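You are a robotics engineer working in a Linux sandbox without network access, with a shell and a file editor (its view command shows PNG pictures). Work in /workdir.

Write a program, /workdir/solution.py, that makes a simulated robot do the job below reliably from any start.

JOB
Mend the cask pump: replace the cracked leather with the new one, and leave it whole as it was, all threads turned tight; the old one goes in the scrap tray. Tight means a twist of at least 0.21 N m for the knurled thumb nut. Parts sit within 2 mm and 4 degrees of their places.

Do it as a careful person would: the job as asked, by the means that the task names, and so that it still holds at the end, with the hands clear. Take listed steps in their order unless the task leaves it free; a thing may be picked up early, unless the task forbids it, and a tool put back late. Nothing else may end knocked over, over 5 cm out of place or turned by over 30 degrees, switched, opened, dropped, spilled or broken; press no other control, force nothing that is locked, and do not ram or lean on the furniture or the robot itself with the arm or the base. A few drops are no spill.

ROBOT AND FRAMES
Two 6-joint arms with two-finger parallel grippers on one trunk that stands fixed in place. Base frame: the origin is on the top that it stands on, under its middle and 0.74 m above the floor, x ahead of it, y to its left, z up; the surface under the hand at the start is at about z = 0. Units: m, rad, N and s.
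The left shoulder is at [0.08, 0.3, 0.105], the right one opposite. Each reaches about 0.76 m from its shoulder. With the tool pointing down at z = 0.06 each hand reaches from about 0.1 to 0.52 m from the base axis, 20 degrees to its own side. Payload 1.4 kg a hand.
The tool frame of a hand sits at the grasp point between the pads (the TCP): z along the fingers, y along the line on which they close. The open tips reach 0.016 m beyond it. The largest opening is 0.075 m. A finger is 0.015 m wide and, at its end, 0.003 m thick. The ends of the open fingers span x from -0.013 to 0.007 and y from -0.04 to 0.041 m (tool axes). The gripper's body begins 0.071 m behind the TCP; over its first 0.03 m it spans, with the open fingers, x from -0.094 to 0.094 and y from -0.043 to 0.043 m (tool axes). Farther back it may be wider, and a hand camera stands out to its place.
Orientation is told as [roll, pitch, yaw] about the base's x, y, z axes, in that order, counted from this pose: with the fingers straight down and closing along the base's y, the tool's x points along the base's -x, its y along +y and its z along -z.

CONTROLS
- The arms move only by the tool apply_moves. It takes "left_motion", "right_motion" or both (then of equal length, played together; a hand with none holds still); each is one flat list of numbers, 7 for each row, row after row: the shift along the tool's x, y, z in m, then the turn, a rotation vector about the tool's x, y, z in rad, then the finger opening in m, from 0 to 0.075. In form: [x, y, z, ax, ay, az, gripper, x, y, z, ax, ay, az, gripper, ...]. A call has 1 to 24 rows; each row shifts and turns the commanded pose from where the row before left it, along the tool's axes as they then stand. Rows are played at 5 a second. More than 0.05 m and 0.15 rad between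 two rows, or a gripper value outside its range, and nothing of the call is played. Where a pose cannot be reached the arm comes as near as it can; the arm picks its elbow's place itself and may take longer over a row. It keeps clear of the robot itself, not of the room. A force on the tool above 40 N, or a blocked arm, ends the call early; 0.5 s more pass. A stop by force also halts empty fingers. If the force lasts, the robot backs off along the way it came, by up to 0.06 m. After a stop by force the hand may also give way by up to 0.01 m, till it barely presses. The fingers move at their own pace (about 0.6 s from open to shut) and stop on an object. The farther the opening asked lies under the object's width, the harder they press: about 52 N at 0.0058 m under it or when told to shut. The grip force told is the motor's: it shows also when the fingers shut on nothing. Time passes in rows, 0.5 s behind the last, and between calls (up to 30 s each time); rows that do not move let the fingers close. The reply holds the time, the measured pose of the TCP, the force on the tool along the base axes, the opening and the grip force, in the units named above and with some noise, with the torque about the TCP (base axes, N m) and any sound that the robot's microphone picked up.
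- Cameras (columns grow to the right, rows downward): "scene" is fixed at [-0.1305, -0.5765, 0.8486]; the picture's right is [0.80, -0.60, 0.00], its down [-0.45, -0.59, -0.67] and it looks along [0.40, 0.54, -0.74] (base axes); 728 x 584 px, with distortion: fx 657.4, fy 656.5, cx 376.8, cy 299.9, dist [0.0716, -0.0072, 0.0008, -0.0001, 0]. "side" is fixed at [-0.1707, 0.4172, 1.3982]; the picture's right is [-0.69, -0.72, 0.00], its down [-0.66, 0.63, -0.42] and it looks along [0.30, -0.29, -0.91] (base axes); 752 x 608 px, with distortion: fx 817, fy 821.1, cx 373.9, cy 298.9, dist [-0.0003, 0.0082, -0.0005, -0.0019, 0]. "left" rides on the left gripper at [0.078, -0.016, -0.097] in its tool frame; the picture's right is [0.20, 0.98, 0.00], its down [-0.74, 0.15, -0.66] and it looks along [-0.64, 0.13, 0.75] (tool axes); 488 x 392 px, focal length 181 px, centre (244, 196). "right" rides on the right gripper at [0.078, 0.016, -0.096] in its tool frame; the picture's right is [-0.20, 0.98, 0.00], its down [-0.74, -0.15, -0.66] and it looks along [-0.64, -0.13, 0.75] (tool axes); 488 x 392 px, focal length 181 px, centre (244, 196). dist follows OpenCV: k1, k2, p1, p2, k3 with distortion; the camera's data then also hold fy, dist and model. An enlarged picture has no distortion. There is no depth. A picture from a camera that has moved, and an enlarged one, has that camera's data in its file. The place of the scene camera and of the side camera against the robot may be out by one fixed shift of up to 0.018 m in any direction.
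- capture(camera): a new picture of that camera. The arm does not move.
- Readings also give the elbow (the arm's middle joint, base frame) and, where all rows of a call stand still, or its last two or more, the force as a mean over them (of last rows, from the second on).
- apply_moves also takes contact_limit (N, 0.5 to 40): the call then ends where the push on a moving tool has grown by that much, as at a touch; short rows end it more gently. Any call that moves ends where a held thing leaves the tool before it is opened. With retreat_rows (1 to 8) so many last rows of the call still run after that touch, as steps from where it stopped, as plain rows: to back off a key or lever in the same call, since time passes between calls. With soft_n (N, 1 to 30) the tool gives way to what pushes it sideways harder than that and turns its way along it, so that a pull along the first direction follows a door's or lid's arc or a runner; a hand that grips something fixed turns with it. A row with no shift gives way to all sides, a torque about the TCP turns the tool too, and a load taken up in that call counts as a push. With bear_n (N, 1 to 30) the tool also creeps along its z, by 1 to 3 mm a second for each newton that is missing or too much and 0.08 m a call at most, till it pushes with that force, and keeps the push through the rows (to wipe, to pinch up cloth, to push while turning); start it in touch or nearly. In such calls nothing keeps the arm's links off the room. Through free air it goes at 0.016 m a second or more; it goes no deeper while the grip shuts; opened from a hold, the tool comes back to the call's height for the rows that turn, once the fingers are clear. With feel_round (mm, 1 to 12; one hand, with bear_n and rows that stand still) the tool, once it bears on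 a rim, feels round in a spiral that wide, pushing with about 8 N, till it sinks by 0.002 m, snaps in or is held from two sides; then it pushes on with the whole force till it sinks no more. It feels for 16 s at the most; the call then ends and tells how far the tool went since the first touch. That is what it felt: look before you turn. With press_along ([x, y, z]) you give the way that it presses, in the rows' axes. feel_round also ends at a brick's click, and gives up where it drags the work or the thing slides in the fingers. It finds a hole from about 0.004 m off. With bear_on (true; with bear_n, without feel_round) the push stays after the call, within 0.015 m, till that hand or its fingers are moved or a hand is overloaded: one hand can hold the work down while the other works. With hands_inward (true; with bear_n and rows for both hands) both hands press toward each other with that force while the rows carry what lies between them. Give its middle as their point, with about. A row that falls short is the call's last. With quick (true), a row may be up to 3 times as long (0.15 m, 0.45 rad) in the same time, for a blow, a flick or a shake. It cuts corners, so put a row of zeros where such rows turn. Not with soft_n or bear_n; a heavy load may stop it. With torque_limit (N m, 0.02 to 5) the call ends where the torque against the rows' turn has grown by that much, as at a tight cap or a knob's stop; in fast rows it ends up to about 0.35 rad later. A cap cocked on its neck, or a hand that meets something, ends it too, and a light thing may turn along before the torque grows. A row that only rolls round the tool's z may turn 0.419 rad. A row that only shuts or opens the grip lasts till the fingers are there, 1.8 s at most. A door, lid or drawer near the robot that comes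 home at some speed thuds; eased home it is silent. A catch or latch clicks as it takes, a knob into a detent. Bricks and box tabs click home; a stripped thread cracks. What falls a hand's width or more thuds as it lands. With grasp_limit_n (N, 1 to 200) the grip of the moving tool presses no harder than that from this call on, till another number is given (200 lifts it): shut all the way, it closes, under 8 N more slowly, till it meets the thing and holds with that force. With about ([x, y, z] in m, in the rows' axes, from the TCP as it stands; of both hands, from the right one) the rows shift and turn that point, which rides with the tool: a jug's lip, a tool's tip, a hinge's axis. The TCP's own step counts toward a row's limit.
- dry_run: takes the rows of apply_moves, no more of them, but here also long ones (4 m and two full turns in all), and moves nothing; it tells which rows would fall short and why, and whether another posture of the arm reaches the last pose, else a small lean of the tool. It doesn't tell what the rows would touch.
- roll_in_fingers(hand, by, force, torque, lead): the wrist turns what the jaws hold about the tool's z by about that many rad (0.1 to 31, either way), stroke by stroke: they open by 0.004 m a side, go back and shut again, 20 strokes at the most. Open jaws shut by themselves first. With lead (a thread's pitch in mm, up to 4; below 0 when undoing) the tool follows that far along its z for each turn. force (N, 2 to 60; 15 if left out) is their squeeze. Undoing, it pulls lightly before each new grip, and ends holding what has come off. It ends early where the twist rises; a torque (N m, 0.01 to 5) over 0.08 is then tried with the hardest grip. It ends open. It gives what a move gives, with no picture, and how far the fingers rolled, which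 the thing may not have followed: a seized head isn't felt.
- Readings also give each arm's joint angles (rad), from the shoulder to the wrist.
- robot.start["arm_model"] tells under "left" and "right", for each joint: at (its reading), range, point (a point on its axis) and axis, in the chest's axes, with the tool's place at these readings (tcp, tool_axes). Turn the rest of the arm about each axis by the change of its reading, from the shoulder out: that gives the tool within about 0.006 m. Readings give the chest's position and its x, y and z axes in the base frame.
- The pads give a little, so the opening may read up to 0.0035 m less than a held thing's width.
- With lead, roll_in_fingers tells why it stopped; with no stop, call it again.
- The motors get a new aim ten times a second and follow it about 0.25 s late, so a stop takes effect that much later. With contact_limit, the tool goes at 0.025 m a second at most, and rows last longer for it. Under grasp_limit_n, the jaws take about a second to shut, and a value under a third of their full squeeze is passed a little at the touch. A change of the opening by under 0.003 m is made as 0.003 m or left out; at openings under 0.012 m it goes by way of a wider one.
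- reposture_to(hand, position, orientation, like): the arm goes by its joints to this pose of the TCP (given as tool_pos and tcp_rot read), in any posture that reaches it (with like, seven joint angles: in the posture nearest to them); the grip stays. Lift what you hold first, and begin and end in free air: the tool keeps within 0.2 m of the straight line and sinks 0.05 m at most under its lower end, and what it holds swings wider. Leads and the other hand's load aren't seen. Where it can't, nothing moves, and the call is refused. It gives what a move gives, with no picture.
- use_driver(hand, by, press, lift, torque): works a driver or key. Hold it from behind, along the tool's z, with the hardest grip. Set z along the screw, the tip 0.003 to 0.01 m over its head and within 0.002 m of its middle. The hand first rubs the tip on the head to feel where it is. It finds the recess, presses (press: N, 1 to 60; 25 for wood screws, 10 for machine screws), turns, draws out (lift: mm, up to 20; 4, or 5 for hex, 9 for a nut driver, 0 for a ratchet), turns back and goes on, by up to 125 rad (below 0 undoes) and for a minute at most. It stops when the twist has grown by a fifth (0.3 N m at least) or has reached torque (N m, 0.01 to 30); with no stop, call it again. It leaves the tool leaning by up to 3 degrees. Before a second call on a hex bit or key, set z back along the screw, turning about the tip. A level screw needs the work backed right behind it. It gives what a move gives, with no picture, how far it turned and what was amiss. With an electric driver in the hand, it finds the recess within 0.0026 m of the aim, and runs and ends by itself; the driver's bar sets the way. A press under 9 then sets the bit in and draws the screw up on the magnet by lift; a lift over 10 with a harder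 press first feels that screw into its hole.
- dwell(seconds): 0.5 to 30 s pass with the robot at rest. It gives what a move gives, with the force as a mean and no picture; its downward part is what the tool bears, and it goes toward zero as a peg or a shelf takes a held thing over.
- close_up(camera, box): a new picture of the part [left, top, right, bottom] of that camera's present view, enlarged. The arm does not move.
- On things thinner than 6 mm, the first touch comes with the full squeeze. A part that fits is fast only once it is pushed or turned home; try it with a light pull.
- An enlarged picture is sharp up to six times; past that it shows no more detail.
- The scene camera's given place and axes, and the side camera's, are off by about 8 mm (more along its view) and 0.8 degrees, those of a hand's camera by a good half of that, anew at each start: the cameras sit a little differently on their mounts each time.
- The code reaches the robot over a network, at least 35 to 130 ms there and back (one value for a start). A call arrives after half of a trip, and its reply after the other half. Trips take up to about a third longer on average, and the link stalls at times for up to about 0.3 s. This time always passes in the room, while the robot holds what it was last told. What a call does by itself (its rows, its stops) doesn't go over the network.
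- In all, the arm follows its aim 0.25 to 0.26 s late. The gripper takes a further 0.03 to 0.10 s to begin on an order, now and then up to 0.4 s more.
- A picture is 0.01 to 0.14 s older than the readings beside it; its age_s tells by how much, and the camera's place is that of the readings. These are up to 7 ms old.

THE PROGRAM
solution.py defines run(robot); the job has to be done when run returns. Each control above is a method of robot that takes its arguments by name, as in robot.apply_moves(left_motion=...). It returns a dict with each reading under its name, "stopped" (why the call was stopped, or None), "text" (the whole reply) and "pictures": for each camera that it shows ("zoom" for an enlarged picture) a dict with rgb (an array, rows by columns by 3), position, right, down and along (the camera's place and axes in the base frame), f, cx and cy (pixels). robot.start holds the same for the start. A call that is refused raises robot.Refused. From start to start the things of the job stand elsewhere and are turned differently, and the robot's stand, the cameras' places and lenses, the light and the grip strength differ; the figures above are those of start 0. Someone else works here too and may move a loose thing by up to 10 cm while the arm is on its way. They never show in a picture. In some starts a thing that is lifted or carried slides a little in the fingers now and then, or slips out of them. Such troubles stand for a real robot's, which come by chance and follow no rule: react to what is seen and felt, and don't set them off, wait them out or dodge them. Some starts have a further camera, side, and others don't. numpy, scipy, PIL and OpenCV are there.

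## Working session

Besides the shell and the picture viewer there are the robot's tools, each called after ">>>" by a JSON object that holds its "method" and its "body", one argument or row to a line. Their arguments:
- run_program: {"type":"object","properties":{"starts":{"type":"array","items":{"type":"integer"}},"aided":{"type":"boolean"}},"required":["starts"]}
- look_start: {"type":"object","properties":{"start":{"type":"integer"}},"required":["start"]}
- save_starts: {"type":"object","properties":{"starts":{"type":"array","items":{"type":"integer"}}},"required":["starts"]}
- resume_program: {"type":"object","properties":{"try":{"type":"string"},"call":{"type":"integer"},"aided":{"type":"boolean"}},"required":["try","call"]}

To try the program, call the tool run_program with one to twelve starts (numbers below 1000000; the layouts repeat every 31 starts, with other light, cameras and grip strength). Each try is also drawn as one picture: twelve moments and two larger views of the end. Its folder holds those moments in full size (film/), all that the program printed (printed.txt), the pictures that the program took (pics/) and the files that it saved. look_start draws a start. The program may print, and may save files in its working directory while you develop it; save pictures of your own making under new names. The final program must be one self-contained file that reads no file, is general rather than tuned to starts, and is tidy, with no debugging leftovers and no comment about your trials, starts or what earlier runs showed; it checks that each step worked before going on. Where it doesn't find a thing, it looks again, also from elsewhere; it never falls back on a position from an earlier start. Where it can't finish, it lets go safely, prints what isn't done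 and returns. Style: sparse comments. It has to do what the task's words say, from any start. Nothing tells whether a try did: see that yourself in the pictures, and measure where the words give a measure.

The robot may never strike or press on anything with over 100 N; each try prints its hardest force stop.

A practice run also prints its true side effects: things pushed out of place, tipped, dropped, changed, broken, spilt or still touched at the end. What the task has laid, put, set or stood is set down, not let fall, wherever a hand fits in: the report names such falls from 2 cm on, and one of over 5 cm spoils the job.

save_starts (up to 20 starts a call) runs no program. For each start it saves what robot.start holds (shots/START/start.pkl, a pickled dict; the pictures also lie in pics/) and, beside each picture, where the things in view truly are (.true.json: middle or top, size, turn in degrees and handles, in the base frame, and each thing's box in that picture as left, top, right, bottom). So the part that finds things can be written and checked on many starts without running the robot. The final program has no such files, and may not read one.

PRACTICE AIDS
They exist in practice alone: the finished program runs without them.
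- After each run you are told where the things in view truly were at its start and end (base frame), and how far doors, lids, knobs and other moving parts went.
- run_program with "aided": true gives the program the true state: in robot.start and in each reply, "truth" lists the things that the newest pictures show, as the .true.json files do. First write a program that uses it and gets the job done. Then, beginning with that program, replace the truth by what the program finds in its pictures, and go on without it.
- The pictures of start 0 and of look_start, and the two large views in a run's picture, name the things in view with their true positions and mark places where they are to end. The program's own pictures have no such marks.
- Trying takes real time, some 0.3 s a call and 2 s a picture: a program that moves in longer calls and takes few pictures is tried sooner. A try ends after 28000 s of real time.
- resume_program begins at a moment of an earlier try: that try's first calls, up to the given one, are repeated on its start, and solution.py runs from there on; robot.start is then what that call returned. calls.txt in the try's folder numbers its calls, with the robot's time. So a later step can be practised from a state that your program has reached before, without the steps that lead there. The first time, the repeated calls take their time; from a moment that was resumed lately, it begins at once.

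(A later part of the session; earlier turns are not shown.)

```bash
cd /workdir && cat src/c_shapes.py src/d_kin.py
```

```text
# ---------------------------------------------------------------- shapes, in mm

def lathe(rings, x=0, y=0, n=32):
    a = np.arange(n) * 2 * np.pi / n
    return np.vstack([np.c_[x + r * np.cos(a), y + r * np.sin(a), np.full(n, z)] for r, z in rings])


def lying(rings, z):
    return lathe(rings, n=16)[:, ::-1] + [0, 0, z]


SIGNS = (1, -1)
CORNERS = list(product(SIGNS, SIGNS))
BOARD_TOP, STUD_Y, STUD_TOP, SEAT_Z, FLANGE_Z, NUT_Z = 24 * MM, 64 * MM, 94 * MM, 70 * MM, 75 * MM, 80 * MM

BOARD_EDGE = [(0.3, 0), (1.5, 0.4), (2.6, 1.5), (3, 3), (3, 21), (2.6, 22.5), (1.5, 23.6), (0.3, 24)]
BASE = [
    Solid(np.vstack([lathe(BOARD_EDGE, 57 * i, 97 * j, 12) for i, j in CORNERS]), "board"),
    *(Solid(lathe([(4.9, 24), (3.9, 26.3)], 45 * i, 85 * j, 16), "steel") for i, j in CORNERS),
    Solid(lathe([(41.9, 24), (41.9, 29)], n=48), "green"),
    Solid(lathe([(39, 29), (22, 39)]), "green", False),
    Solid(lathe([(22, 30), (22, 61)]), "green", False),
    Solid(np.vstack([lathe([(14, 61), (14, 70)], 0, 64 * j, 16) for j in SIGNS]
                    + [list(product((-35.6, 35.6), (-7.5, 7.5), (61, 70)))]), "green"),
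    Solid(lathe([(34, 70), (34, 73.5)]), "green", False),
    Solid(lying([(8, 20), (8, 60)], 45), "brass", False),
    *(Solid(lathe([(3.9, 70), (3.9, 93), (3, 94)], 0, 64 * j, 16), "steel") for j in SIGNS),
]
BARREL = [
    Solid(lathe([(34, 0), (34, 5)], n=48), "brass"),
    *(Solid(lathe([(13, 0), (13, 5)], 0, 64 * j), "brass") for j in SIGNS),
    *(Solid([(i * x, j * y, z) for i in SIGNS for x, y in ((27.4, 15), (11.3, 56)) for z in (0, 5)], "brass")
      for j in SIGNS),
    Solid(lathe([(23.9, 5), (23.9, 100)]), "brass"),
    Solid(lathe([(27, 100), (27, 110), (12, 115)]), "brass"),
    Solid(lathe([(3.5, 115), (3.5, 140)], n=12), "steel", False),
    Solid(lying([(7.6, -30.6), (9, -10), (9, 10), (7.6, 30.6)], 143.1), "handle"),
    Solid(lying([(6.9, -20), (6.9, -46)], 84), "brass"),
    Solid(np.vstack([lying([(6.9, -46), (6, -56)], 84), lathe([(6.9, 72)], -62.5, 0, 12)]), "brass", False),
    Solid(lathe([(6.9, 62), (6.9, 72)], -62.5, 0, 16), "brass"),
]
NUT = [
    Solid(lathe([(13.9, 5), (13.9, 17)]), "steel"),
    Solid(lathe([(9.4, 0), (9.4, 5)]), "steel"),
    Solid(lathe([(4.2, 16.9), (4.2, 17.05)], n=16), "hole"),
]
LEATHERS = {look: [Solid(lathe([(29, 0), (29, 5)], n=48), look),
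                   Solid(lathe([(10.5, 5), (10.5, 17.8), (7.3, 18.9), (2.6, 19.5)]), "brass")]
            for look in ("leather", "cracked")}
TRAY_SKIN = np.vstack([lathe([(8, 0), (11, 3), (11.7, 22)], 43 * i, 58 * j) for i, j in CORNERS])
TRAY = [Solid(TRAY_SKIN[part], "tray") for part in (TRAY_SKIN[:, 0] > 49, TRAY_SKIN[:, 0] < -49, TRAY_SKIN[:, 1] > 64,
                                                    TRAY_SKIN[:, 1] < -64, TRAY_SKIN[:, 2] < 4)]
TRAY_FLOOR = 4 * MM
LEAFLET = [Solid([(x, 210 * j, z) for j in SIGNS for x, z in ((-96, 0), (-94, 0), (39, 265), (41, 265))], "paper"),
           Solid([(x, 210 * j, z) for j in SIGNS for x, z in ((-90, 0), (96, 0), (96, 2))], "paper", False),
           Solid([(x, 130 * j, z) for j in SIGNS for x, z in ((-90, 0), (96, 0), (20, 215))], "paper", False)]
MAST = [Solid(lathe([(58, 0), (58, 45), (40, 90)], n=12), "hand", False),
        Solid(np.vstack([lathe([(28, 60)], n=8), lathe([(28, 700)], -260, 0, 8)]), "hand", False)]

# A finger from its tip up: z, x of its back edge, y of its inner and of its outer face.
FINGER = [(13.7, -5.5, -0.4, 2.85), (11.6, -7.4, -0.3, 3.2), (-13, -31, 1.0, 7.64), (-49.5, -61.6, 2.9, 23),
          (-62, -94, 3.6, 24)]
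FINGER_FRONT = 5.7
FINGERS = {s: [Solid([(x, s * y, z) for z, back, inner, outer in FINGER[a:b]
                      for x in (FINGER_FRONT, back) for y in (inner, outer)], "hand", a < 3)
               for a, b in ((0, 3), (2, 4), (3, 5))] for s in SIGNS}
PALM = [Solid(list(product((-94, 6), (-44, 44), (-58, -90))), "hand", False),
        Solid(lathe([(30, -90), (30, -190)], -44, 0, 12), "hand", False)]
LINK = [Solid(lathe([(40, -30), (48, 290)], n=8), "hand", False)]


def beads(*points, step=7):
    """Balls (x, y, z, radius) in m along a line through points given in mm."""
    return np.vstack([np.linspace(a, b, int(norm(np.subtract(a, b)[:3]) / step) + 2)
                      for a, b in zip(points, points[1:])]) * MM


FINGER_BALLS = np.vstack([beads(*[(x if x else back + 1, (inner, outer)[k], z - 1, 2 + (13.7 - z) / 25)
                                  for z, back, inner, outer in FINGER])
                          for x in (FINGER_FRONT - 1, None) for k in (0, 1)])
PALM_BALLS = np.vstack([beads(*[(x, y, -78, 16) for x, y in ((-8, 32), (-82, 32), (-82, -32), (-8, -32), (-8, 32))], step=12),
                        beads((-44, 0, -105, 38), (-44, 0, -180, 38), (-105, 0, -166, 42), step=25)])

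# ---------------------------------------------------------------- the arm's geometry

LOW = np.array([-2.583, -1.535, 0.035, -1.535, 0.035, -2.059])
HIGH = np.array([3.019, 2.059, 3.054, 1.535, 3.106, 2.059])
SHOULDER = np.array([0.02, 0.105])
UPPER_ARM, FOREARM, FOREARM_RISE, WRIST = 0.264, np.hypot(0.245, 0.06), np.arctan2(0.06, 0.245), 0.074
WRIST_IN_TOOL = np.array([-0.044, 0.0, -0.1663])
LEVEL_TOOL = np.array([[0.0, 0, 1], [0, 1, 0], [-1, 0, 0]])


class Chain:
    """One arm's kinematics in the base frame; side is 1 for the left arm and -1 for the right."""

    def __init__(self, side, foot):
        self.side, self.foot = side, np.array([foot[0], foot[1], 0.0])

    def frames(self, q):
        """The tool's pose, a point on each joint and each joint's axis."""
        s = self.side
        out = np.array([np.cos(q[0]), -s * np.sin(q[0]), 0])
        across = np.array([-out[1], out[0], 0])
        fore, pitch = q[1] + q[2] - np.pi / 2 - FOREARM_RISE, q[1] + q[2] + q[3] - np.pi / 2
        shoulder = self.foot + SHOULDER[0] * out + SHOULDER[1] * UP
        elbow = shoulder + UPPER_ARM * (np.sin(q[1]) * out + np.cos(q[1]) * UP)
        bend = elbow + FOREARM * (np.cos(fore) * out - np.sin(fore) * UP)
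        ahead, top = np.cos(pitch) * out - np.sin(pitch) * UP, np.sin(pitch) * out + np.cos(pitch) * UP
        wrist = bend + WRIST * ahead
        R = np.array([ahead, across, top]).T @ rot([0, 0, s * (q[4] - np.pi / 2)]) @ rot([-s * q[5], 0, 0]) @ LEVEL_TOOL
        points = np.array([self.foot, shoulder, elbow, bend, wrist, wrist])
        axes = np.array([-s * UP, across, across, across, s * top, -s * R[:, 2]])
        return pose(R, wrist - R @ WRIST_IN_TOOL), points, axes

    def forward(self, q):
        return self.frames(q)[0]

    def jacobian(self, q):
        T, points, axes = self.frames(q)
        return np.vstack([np.cross(axes, T[:3, 3] - points).T, axes.T])

    def weights(self, q, payload):
        """The torques of the arm's own weight and of a payload (N) on the joints."""
        T, P, axes = self.frames(q)
        centres = np.array([(P[1] + P[2]) / 2, (P[2] + P[3]) / 2, P[4], *apply(T, [(-0.035, 0, -0.09), (0.004, 0, 0.01)])])
        levers = np.einsum("mjc,jc->mj", np.cross(UP, centres[:, None] - P), axes)
        levers *= np.arange(6) <= np.array([[1], [2], [4], [5], [5]])
        return np.array([14.4, 9.6, 8.5, 6.9]) @ levers[:4], payload * levers[4]

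    def inverse(self, T):
        s = self.side
        wrist = apply(T, WRIST_IN_TOOL) - self.foot
        azimuth = heading(wrist)
        R = rot(-UP * azimuth) @ T[:3, :3] @ LEVEL_TOOL.T
        pitch = np.arctan2(-R[2, 0], R[0, 0])
        x, z = np.array([norm(wrist[:2]) - WRIST * np.cos(pitch), wrist[2] + WRIST * np.sin(pitch)]) - SHOULDER
        fold = (x * x + z * z - UPPER_ARM ** 2 - FOREARM ** 2) / (2 * UPPER_ARM * FOREARM)
        fold = np.arccos(np.clip(fold, -1, 1))
        raised = np.arctan2(x, z) - np.arctan2(FOREARM * np.sin(fold), UPPER_ARM + FOREARM * np.cos(fold))
        elbow = fold + FOREARM_RISE
        return np.array([-s * azimuth, raised, elbow, pitch + np.pi / 2 - raised - elbow,
                         np.pi / 2 + s * np.arcsin(np.clip(R[1, 0], -1, 1)), s * np.arctan2(R[1, 2], R[1, 1])])


def joint_room(q):
    """How far the joints are from their ends and the elbow from straight."""
    return min((q - LOW).min(), (HIGH - q).min(), (q[2] - FOREARM_RISE - 0.2) / 3, (1.3 - abs(q[4] - np.pi / 2)))
```

```bash
cd /workdir && cat src/e_arm.py
```

```text
# ---------------------------------------------------------------- cameras and arms

OPEN = 0.075
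FRICTION = np.array([8, 5, 6, 12, 11.5, 13.5]) * 1e-3
FRICTION_BY_LOAD = np.array([2.4, 2.4, 2.4, 7, 7, 7]) * 1e-3
SAG = np.array([0, 3, -5.5, -3, 0, 0]) * 1e-3
GIVE = np.array([12.5, 12.5, 12.5, 100, 100, 100]) * 1e-3
LEVERS = np.array([0.3, 0.3, 0.3, 0.24, 0.17, 0.08])
MOUNT_DOUBT = spread(0.0025, 0.0025, 0.0055, [0.005] * 3)
LOCAL_DOUBT = spread([0.0006] * 3, [0.003] * 3)


class Camera:
    def __init__(self, robot, name):
        self.robot, self.name = robot, name
        self.wide = Picture(robot.start["pictures"][name])
        self.origin = np.eye(4)

    def camera(self):
        return self.origin @ self.wide.told

    def picture(self, points=None):
        """A new picture; with points, one enlarged to hold them."""
        if points is None:
            return Picture(self.robot.capture(camera=self.name)["pictures"][self.name])
        uv, size = self.wide.project(apply(inv(self.camera()), points)), self.wide.size
        half = np.clip((np.ptp(uv, axis=0) / size).max(), 1 / 6, 1) * size / 2
        middle = np.clip((uv.max(0) + uv.min(0)) / 2, half, size - half)
        part = np.round(np.r_[middle - half, middle + half]).astype(int).tolist()
        return Picture(self.robot.close_up(camera=self.name, box=part)["pictures"]["zoom"])


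class Arm(Camera):
    """Poses are true ones in the pump's frame; `error` holds what pictures have told about the readings:
    a shift and turn of the foot, joint offsets, and a last small part that only holds near the newest picture."""

    def __init__(self, robot, name):
        super().__init__(robot, name)
        self.side = 1 if name == "left" else -1
        self.chain = Chain(self.side, robot.start["arm_model"][name]["point"][0])
        self.read(robot.start)
        self.aim, self.command, self.grip = self.q.copy(), self.chain.forward(self.q), OPEN
        self.held, self.partner, self.payload, self.rows_played = None, None, 0.0, 0
        self.mount = self.told_mount = inv(self.chain.forward(self.q)) @ self.wide.told
        self.error = np.zeros(18)
        self.doubt = block_diag(spread([0.016] * 3, 0.004, 0.004, 0.015, 0.006, 0.009, 0.006, [0.04] * 3), LOCAL_DOUBT)
        self.seen_at = self.q.copy()

    def read(self, reply):
        n = self.name
        told = pose(Rotation.from_euler("xyz", reply[n + "_tcp_rot"]).as_matrix() @ DOWN, reply[n + "_tool_pos"])
        self.reply, self.q = reply, self.chain.inverse(told)
        self.width, self.squeeze = reply[n + "_grip_width"], reply[n + "_finger_force"]
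        self.force, self.torque = np.array(reply[n + "_wrist_force"]), np.array(reply[n + "_torque"])

    def stand(self, error):
        return self.origin @ shift(*self.chain.foot) @ nudge(error[:6]) @ shift(*-self.chain.foot)

    def backlash(self, lag):
        return np.array([-0.0035 * np.tanh(3 * lag[0] / FRICTION[0]), 0, 0, 0, 0, 0])

    def joints(self, error=None):
        error = self.error if error is None else error
        return self.q + self.backlash(self.aim - self.q) + error[6:12]

    def tool(self, error=None, joints=None):
        error = self.error if error is None else error
        joints = self.joints(error) if joints is None else joints
        return self.stand(error) @ self.chain.forward(joints) @ nudge(error[12:])

    def solve(self, T):
        return self.chain.inverse(inv(self.stand(self.error)) @ T @ inv(nudge(self.error[12:])))

    def hand_balls(self, T, width):
        stalk = np.linspace((-16, -4 * self.side, -122, 10), (88, -18 * self.side, -108, 20), 8) * MM
        balls = np.vstack([PALM_BALLS, stalk, *((FINGER_BALLS + [0, width / 2, 0, 0]) * [1, s, 1, 1] for s in SIGNS)])
        return np.c_[apply(T, balls[:, :3]), balls[:, 3]]

    def balls(self, joints=None, width=None):
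        """Balls (x, y, z, radius) that cover the hand, and others that cover the arm."""
        joints = self.joints() if joints is None else joints
        hand = self.hand_balls(self.tool(joints=joints), width or max(self.width, self.grip))
        P = apply(self.stand(self.error), self.chain.frames(joints)[1])
        links = np.vstack([np.linspace(P[1], P[2], 7), np.linspace(P[2], P[3], 7)])
        return hand, np.c_[links, np.full(len(links), 0.05)]

    def hand(self, T):
        return [(FINGERS[s], T @ shift(0, s * self.width / 2)) for s in SIGNS] + [(PALM, T)]

    def parts(self):
        _, P, axes = self.chain.frames(self.joints())
        ways = [(P[k + 1] - P[k]) / norm(P[k + 1] - P[k]) for k in (1, 2)]
        return self.hand(self.tool()) + [(LINK, self.stand(self.error) @ pose(np.c_[axes[1], np.cross(z, axes[1]), z], p))
                                         for z, p in zip(ways, P[1:])]

    def camera(self):
        return self.tool() @ self.mount

    def picture(self, points=None):
        picture = super().picture(points)
        self.q = self.chain.inverse(picture.told @ inv(self.told_mount))
        return picture

    def find_mount(self):
        """Finds how the camera sits from the fingers in its picture."""
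        picture = self.picture(apply(self.tool(), [(0, -0.06, 0.03), (0, 0.06, 0.03), (0, 0.065, -0.05), (0, -0.065, -0.05)]))
        fit = Fit(picture, lambda x: self.hand(inv(self.mount @ nudge(x))), MOUNT_DOUBT, 2)
        found = min(fit.quality(0), fit.quality(1)) > 0.6
        if found:
            self.mount = self.mount @ nudge(fit.x)
        return found

    def take_command(self):
        """Sets the commanded pose to the one that is read, so that it is known."""
        T, q = self.chain.forward(self.q), self.q
        self.read(self.robot.reposture_to(hand=self.name, position=T[:3, 3].tolist(),
                                          orientation=Rotation.from_matrix(T[:3, :3] @ DOWN).as_euler("xyz").tolist(),
                                          like=np.insert(q, 2, 0).tolist()))
        self.command, self.aim, self.rows_played = T, q, 0

    def send(self, aims, **options):
        """Plays motor aims, one a row."""
        rows = []
        for aim in aims:
            aim = np.clip(aim, LOW + 0.005, HIGH - 0.005)
            for n in range(2, 99):
                poses = [self.chain.forward(q) for q in np.linspace(self.aim, aim, n)]
                steps = [gap(np.eye(4), inv(A) @ B) for A, B in zip(poses, poses[1:])]
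                if all(norm(step[:3]) < 0.04 and norm(step[3:]) < 0.145 for step in steps):
                    break
            for T in poses[1:]:
                step = np.round(gap(np.eye(4), inv(self.command) @ T), 4)
                self.command = self.command @ nudge(step)
                rows.append([*step, self.grip])
            self.aim = aim
        self.rows_played += len(rows)
        for first in range(0, len(rows), 24):
            options[self.name + "_motion"] = np.ravel(rows[first:first + 24]).tolist()
            self.read(self.robot.apply_moves(**options))
            self.partner.read(self.reply)
            stopped = self.reply["stopped"]
            if stopped or "out of reach" in self.reply["text"]:
                log("STOP", self.name, self.reply["stopped"], [l for l in self.reply["text"].split("\n") if "out of reach" in l])
                self.take_command()
                if self.held and "left the tool" in str(stopped):
                    self.lose()
                return False
        return True

    def lose(self):
        thing = self.held
        thing.give(None)
        self.payload = 0.0
        raise Lost(thing, "slipped out")

    def drag(self, q, push=0.0):
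        """How far friction holds each joint back, and how far weight pulls it off its aim."""
        own, load = self.chain.weights(q, self.payload - push)
        return FRICTION + FRICTION_BY_LOAD * np.abs(own + load), SAG - GIVE * load

    def follow(self, path, rest=1, push=0.0, **options):
        """Moves through true joint angles, aiming ahead of each joint by what holds it back,
        and so that the fingertips bear down with `push` N."""
        aims, last = [], self.joints()
        friction, sag = self.drag(self.q)
        way = np.clip((self.aim - self.q - sag) / friction, -1, 1)
        for joints in path:
            way = np.clip(way + (joints - last) * LEVERS / 0.0003, -1, 1)
            friction, sag = self.drag(joints, push)
            aims.append(joints - self.error[6:12] - self.backlash(way * friction) + way * friction + sag)
            last = joints
        return self.send(aims + aims[-1:] * rest, **options)

    def line(self, T, pace=0.02, start=None):
        start = self.tool() if start is None else start
        step = gap(start, T)
        n = int(max(norm(step[:3]) / pace, norm(step[3:]) / min(0.12, pace * 10))) + 1
        return [self.solve(moved(start, step * (i + 1) / n)) for i in range(n)]

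    def move(self, T, pace=0.02, **options):
        return self.follow(self.line(T, pace), **options)

    def settle(self, T, within=0.001, tries=6, point=np.eye(4)):
        """Corrects the aim until the tool stands at T, judged at a point that rides with it."""
        for _ in range(tries):
            miss = gap(self.tool() @ point, T @ point)
            if norm(miss[:3]) < within and norm(miss[3:]) < 20 * within:
                break
            friction, sag = self.drag(self.q)
            need, lag = self.solve(T) - self.joints(), self.aim - self.q - sag
            ahead = np.sign(need) * np.clip(lag * np.sign(need), 0.7 * friction, (1.7 + self.payload / 6) * friction)
            aim = np.where(np.abs(need) * LEVERS > within / 4, self.q + need + ahead + sag, self.aim)
            self.send([aim, aim])
        return norm(gap(self.tool() @ point, T @ point)[:3])

    def bear(self, load):
        """Takes up a load (N), or hands it over, without moving."""
        aim = self.aim - self.drag(self.q)[1]
        self.payload = load
        friction, sag = self.drag(self.q)
        aim = np.clip(aim, self.q - friction, self.q + friction) + sag
        if norm((aim - self.aim) * LEVERS) > 0.003:
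            self.send(np.linspace(self.aim, aim, 5)[1:])

    def set_grip(self, width, **options):
        self.grip = width
        self.send([self.aim], **options)


def aimed(point, azimuth, tilt):
    """The tool at a point, leaning from straight down toward an azimuth."""
    return pose(rot(UP * azimuth) @ rot([0, -tilt, 0]) @ DOWN, point)
```

```bash
cd /workdir && cat src/f_world.py src/g_find.py
```

```text
# ---------------------------------------------------------------- the things and the room between them

APPROACH = shift(z=-0.035)
AROUND = np.arange(-180, 180, 15) * DEG
STUDS = [shift(0, s * STUD_Y, NUT_Z) for s in SIGNS]
REST = np.array([-0.1, -0.5, 1.95, 1.15, np.pi / 2, 0])


class Thing:
    """`T` is its pose in the pump's frame or, while `hand` holds it, in that tool's.

    marks: colour, height on its axis and radius of the patches by which it is spotted
    rests: its lean, and the side that is down, in each way that it can lie (degrees)
    holds: width, height on its axis and depth of the grip when it stands, and when it has fallen
    homes: its places on the pump
    proof: the share of its outline that a search has to find
    """
    marks, rests, holds, homes = [], [(0, 0)], [], []
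    weight, squeeze, yaws, proof = 0.0, 200, 12, 0.66

    def __init__(self, name, solids, **traits):
        self.name, self.solids, self.T, self.hand, self.width = name, solids, None, None, 0.0
        self.points = np.vstack([solid.points[::3] for solid in solids])
        self.size = np.ptp(self.points, axis=0).max()
        vars(self).update(traits)

    def pose(self):
        return self.T if self.hand is None else self.hand.tool() @ self.T

    def shape(self):
        return self.solids

    def upright(self):
        return lean(self.pose()) < 25 * DEG

    def over_pump(self):
        return self.pose()[2, 3] > SEAT_Z - 0.01

    def sits(self, place, within=0.0018):
        return self.hand is None and norm(gap(place, self.T)[:3]) < within and lean(self.T) < 20 * within

    def opening(self):
        return min(self.width + 0.014, OPEN)

    def grasp(self, azimuth, tilt, T=np.eye(4)):
        """The tool's pose in the thing's frame, for the thing at T; None where the jaws wouldn't close across its axis."""
        self.width, height, depth = self.holds[lean(T) > 25 * DEG]
        tool = aimed(apply(T, UP * height) - UP * depth, azimuth, tilt)
        across, axis = tool[:3, 1], T[:3, 2]
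        if abs(across @ axis) > 0.2:
            return None
        tool = moved(tool, np.r_[0, 0, 0, np.cross(axis, across) * (across @ axis)])
        return inv(T) @ tool @ shift(-0.0057 * np.clip(tilt / (38 * DEG), -1, 1), 0, -0.0125)

    @staticmethod
    def doubt(frame, *sigmas):
        J = np.array([gap(np.eye(4), frame @ nudge(x) @ inv(frame)) for x in np.eye(6) * 1e-6]).T / 1e-6
        return J @ spread(*sigmas) @ J.T

    def play(self, sigma):
        """The doubt about a held thing: it slides along the pads and swings between them."""
        return self.doubt(inv(self.T) @ shift(0.003, 0, 0.009), sigma, 0.0005, sigma,
                          0.006 + 4 * sigma, 40 * sigma, 0.006 + 4 * sigma)

    def resting(self, sigma, turn=0.02, loose=0.0002, T=None):
        """The doubt about a thing on a level top; `loose` is that about its height and the height of its edges."""
        frame = pose((self.pose() if T is None else T)[:3, :3].T, UP * self.marks[0][1] * MM)
        return self.doubt(frame, sigma, sigma, loose, [2 * loose / self.size] * 2, turn)

    def surround(self, margin):
        points = apply(self.pose(), self.points)
        return box((points.min(0) + points.max(0)) / 2, *np.ptp(points, axis=0) / 2 + margin)

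    def give(self, hand):
        self.T = self.pose() if hand is None else inv(hand.tool()) @ self.pose()
        if self.hand:
            self.hand.held = None
        if hand:
            hand.held = self
        self.hand = hand


class Nut(Thing):
    marks, rests = [("steel", 12, 13)], [(0, 0), (180, 0), (90, 0), (48, 0)]
    holds = [(0.027, 0.011, 0.003)] * 2
    homes = [raised(stud, z * MM) for stud in STUDS for z in (2, 7)]
    tilts, clearance = np.array([42, 30, 18]) * DEG, 0.014


class Leather(Thing):
    rests, holds = [(0, 0), (180, 0)], [(0.021, 0.0135, 0.0025), (0.058, 0.0025, 0.006)]
    homes, squeeze = [shift(z=SEAT_Z)], 20
    tilts, clearance = np.array([30, 20, 40]) * DEG, 0.032

    def shape(self):
        """It is narrower between the jaws."""
        if self.hand is None:
            return self.solids
        across = self.T[1, :3]
        squash = np.eye(3) - np.outer(across, across) * np.clip(0.73 * (1 - (self.hand.width + MM) / self.width), 0, 0.12)
        return [Solid(solid.points @ squash / MM, LOOKS[solid.look]) for solid in self.solids]


class Barrel(Thing):
    marks = [("brass", 60, 30)]
    rests = [(0, 0), (91, 0), *((a, s * b) for a, b in ((63, 161), (106, 128), (115, 90)) for s in SIGNS)]
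    holds = [(0.054, 0.105, 0.01), (0.048, 0.055, 0.014)]
    homes, weight = [shift(z=FLANGE_Z), shift(z=STUD_TOP - 0.004)], 5.8
    tilts, clearance = np.array([55, 45, 65]) * DEG, 0.035


def distance(balls, solids, T, enough):
    P = apply(inv(T), balls[:, :3])
    for solid in solids:
        near = np.linalg.norm(P - solid.middle, axis=1) - balls[:, 3] < solid.radius + enough
        if near.any():
            enough = min(enough, ((P[near] @ solid.planes[:, :3].T + solid.planes[:, 3]).max(1) - balls[near, 3]).min())
    return enough


def between(A, B):
    return (cdist(A[:, :3], B[:, :3]) - A[:, 3:] - B[:, 3]).min()


class World:
    def __init__(self, robot):
        self.arms = left, right = [Arm(robot, name) for name in ("left", "right")]
        left.partner, right.partner = right, left
        self.cameras = [Camera(robot, name) for name in ("side", "scene") if name in robot.start["pictures"]]
        self.base, self.mast = Thing("pump's foot", BASE), Thing("mast", MAST, T=np.eye(4))
        self.barrel, self.nuts = Barrel("barrel", BARREL), [Nut("nut", NUT) for _ in STUDS]
        self.old = Leather("cracked leather", LEATHERS["cracked"], marks=[("cracked", 5, 27)])
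        self.new = Leather("new leather", LEATHERS["leather"], marks=[("leather", 5, 27)])
        self.tray = Thing("tray", TRAY, marks=[("tray", 12, 55)])
        self.leaflet = Thing("leaflet", LEAFLET, marks=[("paper", 150, 120)], yaws=18)
        self.things = [self.base, self.barrel, *self.nuts, self.old, self.new, self.tray, self.leaflet, self.mast]

    def known(self, *but):
        return [thing for thing in self.things if thing.T is not None and thing not in but]

    def room(self, arm, joints, width=None, ignore=None, enough=0.04, partner=True):
        """The least distance from an arm, and from what it holds, to everything else."""
        hand, links = arm.balls(joints, width)
        if arm.held and arm.held is not ignore:
            points = apply(arm.tool(joints=joints) @ arm.held.T, arm.held.points)
            hand = np.vstack([hand, np.c_[points, np.zeros(len(points))]])
        balls = np.vstack([hand, links[3:]])
        least = min(enough, (hand[:, 2] - hand[:, 3]).min(),
                    between(hand, np.vstack([links[:3], links[0] - [0, 0, 0.06, 0]])) - 0.004)
        if partner:
            least = min(least, between(balls, np.vstack(arm.partner.balls())) - 0.02)
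        for thing in self.known(ignore, arm.held):
            extra = 0.015 if thing in (self.leaflet, self.mast) else 0.0
            least = distance(balls, thing.solids, thing.pose(), least + extra) - extra
        return least

    def ease(self, arm, poses, width=None, ignore=None, enough=0.005, partner=True):
        """From 0 to 1, how freely an arm takes all these poses; below 0 it can't."""
        joints = [arm.solve(T) for T in poses]
        reach = min((joint_room(q - arm.error[6:12]) - 0.06) / 0.4 for q in joints)
        if reach <= 0:
            return -1.0
        room = min(self.room(arm, q, width, ignore, enough, partner) for q in joints) / enough
        return min(reach, 1.0) * room if room > 0 else -1.0

    def route(self, arm, goal):
        start = arm.joints()
        ends = [(q, self.room(arm, q) - 0.003) for q in (start, goal)]
        rng = np.random.default_rng(0)

        def leg(a, b):
            path = np.linspace(a, b, int(norm((b - a) * LEVERS) / 0.012) + 2)[1:]
            for q in path[rng.permutation(len(path))]:
                need = min(wish, *(room + wish * 6 * norm((q - end) * LEVERS) for end, room in ends))
                if self.room(arm, q) < need:
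                    return None
            return list(path)

        for wish in (0.025, 0.012, 0.004):
            path = leg(start, goal)
            if path:
                return path
            reached = ([(start, [])], [(goal, [])])
            for k in range(240):
                wide = 0.1 + k / 300
                via = start + (goal - start) * rng.uniform() + wide * (rng.normal(size=6) * 0.6 + [0, -0.7, 0, 0, 0, 0])
                if joint_room(via) < 0.1:
                    continue
                for side in (0, 1):
                    path = leg(reached[side][0][0], via)
                    if path:
                        reached[side].append((via, path))
                        far, rest = min(reached[1 - side], key=lambda r: norm((r[0] - via) * LEVERS))
                        link = leg(via, far)
                        if link:
                            whole = [reached[side][0][0], *path, *link, *rest[::-1], reached[1 - side][0][0]]
                            return whole[::-1] if side else whole
        raise Trouble(f"there is no free way for the {arm.name} arm")

    def travel(self, arm, T):
        path = self.route(arm, arm.solve(T))
        if not arm.follow(path[:2] + path[2:-2:2] + path[-2:]):
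            raise Trouble(f"the {arm.name} arm was stopped on its way")

    def rest(self, arm):
        if norm(arm.joints() - REST) > 0.15:
            self.travel(arm, arm.tool(joints=REST))

    def sights(self, arm, point, reach, room, tilts=(40, 25, 55, 10)):
        """Poses from which the hand's camera looks past the fingers at a point, the easiest first."""
        sight = shift(*-apply(arm.mount, np.array([0, -0.38, 0.925]) * reach))
        poses = [aimed(point, azimuth, tilt * DEG) @ sight for tilt in tilts for azimuth in AROUND]
        eases = np.array([self.ease(arm, [T], enough=room) for T in poses])
        return [poses[k] for k in np.argsort(-eases, kind="stable") if eases[k] > 0.3]

    def look(self, arm, doubts=None, focus=None):
        """Corrects the arm's error and the poses of the doubted things by a picture; tells whether they were seen."""
        doubts = doubts or {}
        picture = arm.picture(focus)
        kept = 0.9 * np.exp(-norm((arm.q - arm.seen_at) * LEVERS) / 0.03)
        fade = np.r_[np.ones(12), [kept] * 6]
        arm.error, arm.doubt, arm.seen_at = arm.error * fade, arm.doubt * np.outer(fade, fade), arm.q
        arm.doubt[12:, 12:] += LOCAL_DOUBT * (1 - kept ** 2)
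        things = [self.base, *doubts, *self.known(self.base, *doubts)]
        parts = [(thing.shape(), thing.T if thing is arm.held else thing.pose()) for thing in things]
        hand, partner = arm.hand(inv(arm.mount)), arm.partner.parts()

        def build(x):
            view = inv(arm.tool(arm.error + x[:18]) @ arm.mount)
            return [(solids, (inv(arm.mount) if thing is arm.held else view) @ (T @ nudge(x[12 + 6 * k:]) if thing in doubts else T))
                    for k, (thing, (solids, T)) in enumerate(zip(things, parts))] + [(s, view @ T) for s, T in partner] + hand

        fit = Fit(picture, build, block_diag(arm.doubt, *doubts.values()), 1 + len(doubts))
        seen = all(fit.quality(k + 1) > 0.55 for k in range(len(doubts)))
        seen &= fit.quality(0) > 0.5 or (bool(doubts) and (fit.line.thing == 0).sum() < 40)
        log_look(arm, fit, doubts, seen)
        if seen:
            arm.error, arm.doubt = arm.error + fit.x[:18], fit.cov[:18, :18]
            for k, thing in enumerate(doubts):
                thing.T = thing.T @ nudge(fit.x[18 + 6 * k:])
        return seen


# ---------------------------------------------------------------- finding things

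GRID = 0.004
WORKPLACE = np.array([0.35, 0.0, 0.0])


def spots(picture, camera, thing, middle, reach):
    """Points near `middle` where the picture has patches like the thing's, the likeliest first."""
    steps = np.arange(-reach, reach, GRID)
    grid = np.stack(np.meshgrid(middle[0] + steps, middle[1] + steps, 0.0), -1)[:, :, 0]

    def from_above(height):
        uv = picture.project(apply(inv(camera), grid + UP * height))
        return sample(picture.tints, np.clip(uv, -9, 9999)), picture.shows(uv)

    tints, shown = from_above(0)
    if shown.sum() < 100:
        return []
    light, score = np.median(tints[shown], axis=0) - TINTS[0], 0
    for look, height, radius in thing.marks:
        tints, shown = from_above(height * MM)
        odds = np.exp(-np.square(tints[:, :, None] - light - TINTS[[LOOKS.index(look), 0]]).sum(-1) / 0.06)
        patch = shown * odds[..., 0] / (odds.sum(-1) + 0.05)
        score += sum(s * cv2.GaussianBlur(patch, (0, 0), k * radius * MM / GRID) for s, k in ((1, 0.55), (-1, 1.3)))
    peaks = (score == maximum_filter(score, 7)) & (score > 0.04)
    return (grid[peaks] + UP * thing.marks[0][1] * MM)[np.argsort(-score[peaks])]


class Finder(World):
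    def scene(self, camera, but):
        parts = [(thing.shape(), thing.pose()) for thing in self.known(but)] + self.arms[0].parts() + self.arms[1].parts()
        return [(solids, inv(camera) @ T) for solids, T in parts]

    def floor(self, point, but):
        below = [(thing.solids, shift(-point[0], -point[1], -0.1) @ thing.T)
                 for thing in self.known(but) if thing in (self.base, self.tray)]
        return max(0.1 - cast(below, -UP[None])[0][0], 0.0)

    def guesses(self, thing, eye, spot):
        """The ways in which a thing may lie so that it is seen from `eye` at a spot."""
        for (angle, side), level in product(thing.rests, (0, BOARD_TOP, SEAT_Z)):
            lying = pose(rot([0, angle * DEG, 0])) @ spin(-side * DEG) @ shift(z=-thing.marks[0][1] * MM)
            height = -apply(lying, thing.points)[:, 2].min()
            point = eye + (spot - eye) * (eye[2] - level - height) / (eye[2] - spot[2])
            floor = self.floor(point, thing)
            if abs(floor - level) < 0.012:
                yaws = 1 if angle % 180 == 0 and isinstance(thing, (Nut, Leather)) else thing.yaws
                yield [shift(*point[:2], floor + height) @ spin(2 * np.pi * k / yaws) @ lying for k in range(yaws)]

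    def match(self, picture, camera, thing, groups, sigma, loose):
        """How well the best of these guesses fits, and its pose."""
        others, best = self.scene(camera, thing), (0.0, None)

        def fitted(T, sigma, turn):
            fit = Fit(picture, lambda x: [(thing.solids, inv(camera) @ T @ nudge(x)), *others], thing.resting(sigma, turn, loose, T))
            framed = picture.shows(picture.project(apply(fit.scene[0][1], thing.points))).mean()
            whole = len(Outline(picture, fit.scene[:1], 1).uv) / max(framed, 0.1)
            return fit.quality(least=max(0.5 * whole, 20)), T @ nudge(fit.x)

        for group in groups:
            rough = sorted((fitted(T, sigma, 2.5 / thing.yaws) for T in group), key=lambda found: -found[0])
            best = max(best, rough[0], *(fitted(T, sigma / 2, 0.08) for _, T in rough[:2]), key=lambda found: found[0])
        log_match(picture, camera, thing, best)
        return best

    def spot(self, eye, thing, middle, reach):
        """Searches one camera's view for a thing and gives its pose, or None."""
        picture = eye.picture(box(middle * [1, 1, 0] + UP * thing.size / 3, reach, reach, thing.size / 3))
        camera = eye.camera()
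        points = spots(picture, camera, thing, middle, reach)[:40]
        if not len(points):
            return None
        rays = apply(inv(camera), points)
        far = np.linalg.norm(rays, axis=1)
        met, look = cast(self.scene(camera, thing), rays / far[:, None])
        free = (met > far - 0.12) & ~np.isin(look, [LOOKS.index(name) for name in ("steel", "hand", "brass")])
        best = (thing.proof, None)
        for point in points[free][:5]:
            picture = eye.picture(box(point, 0.6 * thing.size + 0.04))
            groups = self.guesses(thing, eye.camera()[:3, 3], point)
            found = self.match(picture, eye.camera(), thing, groups, 0.003 + thing.size / 9, 0.001 + thing.size / 100)
            best = max(best, found, key=lambda found: found[0])
            if best[0] > thing.proof + 0.14:
                break
        return best[1]

    def eyes(self, point):
        """The cameras, one after another, each ready to look at a point."""
        yield from self.cameras
        for arm in self.arms:
            poses = sorted(self.sights(arm, point * [1, 1, 0], 0.44, 0.05, (10, 20)), key=lambda T: T[1, 3])
            for T in poses[:1] + poses[1:][-1:]:
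                self.travel(arm, T)
                yield arm
            yield self.cameras[-1]
            self.rest(arm)

    def search(self, thing, middle, reaches):
        thing.T = None
        for reach in reaches:
            for eye in self.eyes(middle):
                thing.T = self.spot(eye, thing, middle, reach)
                if thing.T is not None:
                    return eye
        return None

    def face(self, point, reach, arms=None):
        """Brings a hand's camera close to a point; gives that arm."""
        for arm in arms or sorted(self.arms, key=lambda arm: norm(apply(arm.origin, arm.chain.foot) - point)):
            poses = [] if arm.held else self.sights(arm, point, reach, 0.035)
            if poses:
                if not arms:
                    self.rest(arm.partner)
                arm.grip = OPEN
                self.travel(arm, poses[0])
                return arm
        return None

    def find(self, thing):
        """Finds a thing anew, beginning where it was last."""
        last = np.zeros(3) if thing.T is None else thing.T[:3, 3]
        homes = [T for T in thing.homes if norm(T[:2, 3] - last[:2]) < 0.04 and last[2] > SEAT_Z - 0.01]
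        if homes:
            thing.T = homes[-1]
            arm = self.face(thing.T[:3, 3], 0.14 + thing.size)
            if arm:
                quality, T = self.match(arm.picture(thing.surround(0.03)), arm.camera(), thing, [homes], 0.002, 0.002)
                if quality > thing.proof:
                    thing.T = T
                    return
        for arm in self.arms:
            self.rest(arm)
        if not self.search(thing, last, (0.17, 0.45)):
            raise Trouble(f"the {thing.name} can't be found")
        point = apply(thing.T, UP * thing.marks[0][1] * MM)
        arm = self.face(point, 0.17 + thing.size)
        if arm:
            picture, camera = arm.picture(thing.surround(0.04)), arm.camera()
            quality, T = self.match(picture, camera, thing, [[thing.T], *self.guesses(thing, point + UP, point)], 0.008, 0.002)
            if quality > thing.proof:
                thing.T = T

    def find_pump(self):
        """Makes the pump's frame the common one."""
        parts = [(self.base, np.eye(4)), (self.barrel, self.barrel.homes[0]), *zip(self.nuts, STUDS)]
        whole = [Solid(apply(T, solid.points) / MM, LOOKS[solid.look], solid.traced) for thing, T in parts for solid in thing.solids]
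        pump = Thing("pump", whole, marks=[("green", 45, 35), ("board", 24, 70), ("brass", 130, 28)], proof=0.48)
        first = self.search(pump, WORKPLACE, (0.4,))
        if not first:
            raise Trouble("the pump can't be found")
        seen = {eye: self.spot(eye, pump, pump.T[:3, 3], 0.3) for eye in self.cameras if eye is not first}
        for eye in self.cameras + self.arms:
            T = seen.get(eye)
            T = pump.T if T is None or norm(gap(T, pump.T)) > 0.1 else T
            eye.origin = inv(shift(*T[:3, 3]) @ spin(heading(T[:3, 0])))
        for thing, T in [*parts, (self.mast, self.arms[0].origin)]:
            thing.T = T

    def calibrate(self, arm):
        """Learns an arm's error from pictures of the pump, the first of them from afar."""
        for reach, room in ((0.36, 0.07), (0.24, 0.035)):
            for T in self.sights(arm, UP * SEAT_Z, reach, room)[:12:3]:
                self.travel(arm, T)
                if self.look(arm, {self.barrel: self.barrel.resting(0.0005, 0.005)}):
                    break
            else:
                raise Trouble(f"the {arm.name} hand's camera doesn't find the pump")
        self.rest(arm)

    def survey(self):
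        for arm in self.arms:
            arm.take_command()
            mounted = arm.find_mount()
            arm.move(shift(-0.03, 0, 0.17) @ arm.tool(), rest=0)
            arm.move(arm.tool(joints=REST))
            if not mounted:
                arm.find_mount()
        self.find_pump()
        self.search(self.leaflet, np.zeros(3), (0.6,))
        for arm in self.arms:
            self.calibrate(arm)
        for thing in (self.tray, self.new):
            if not self.search(thing, np.zeros(3), (0.4,)):
                raise Trouble(f"the {thing.name} can't be found")
```

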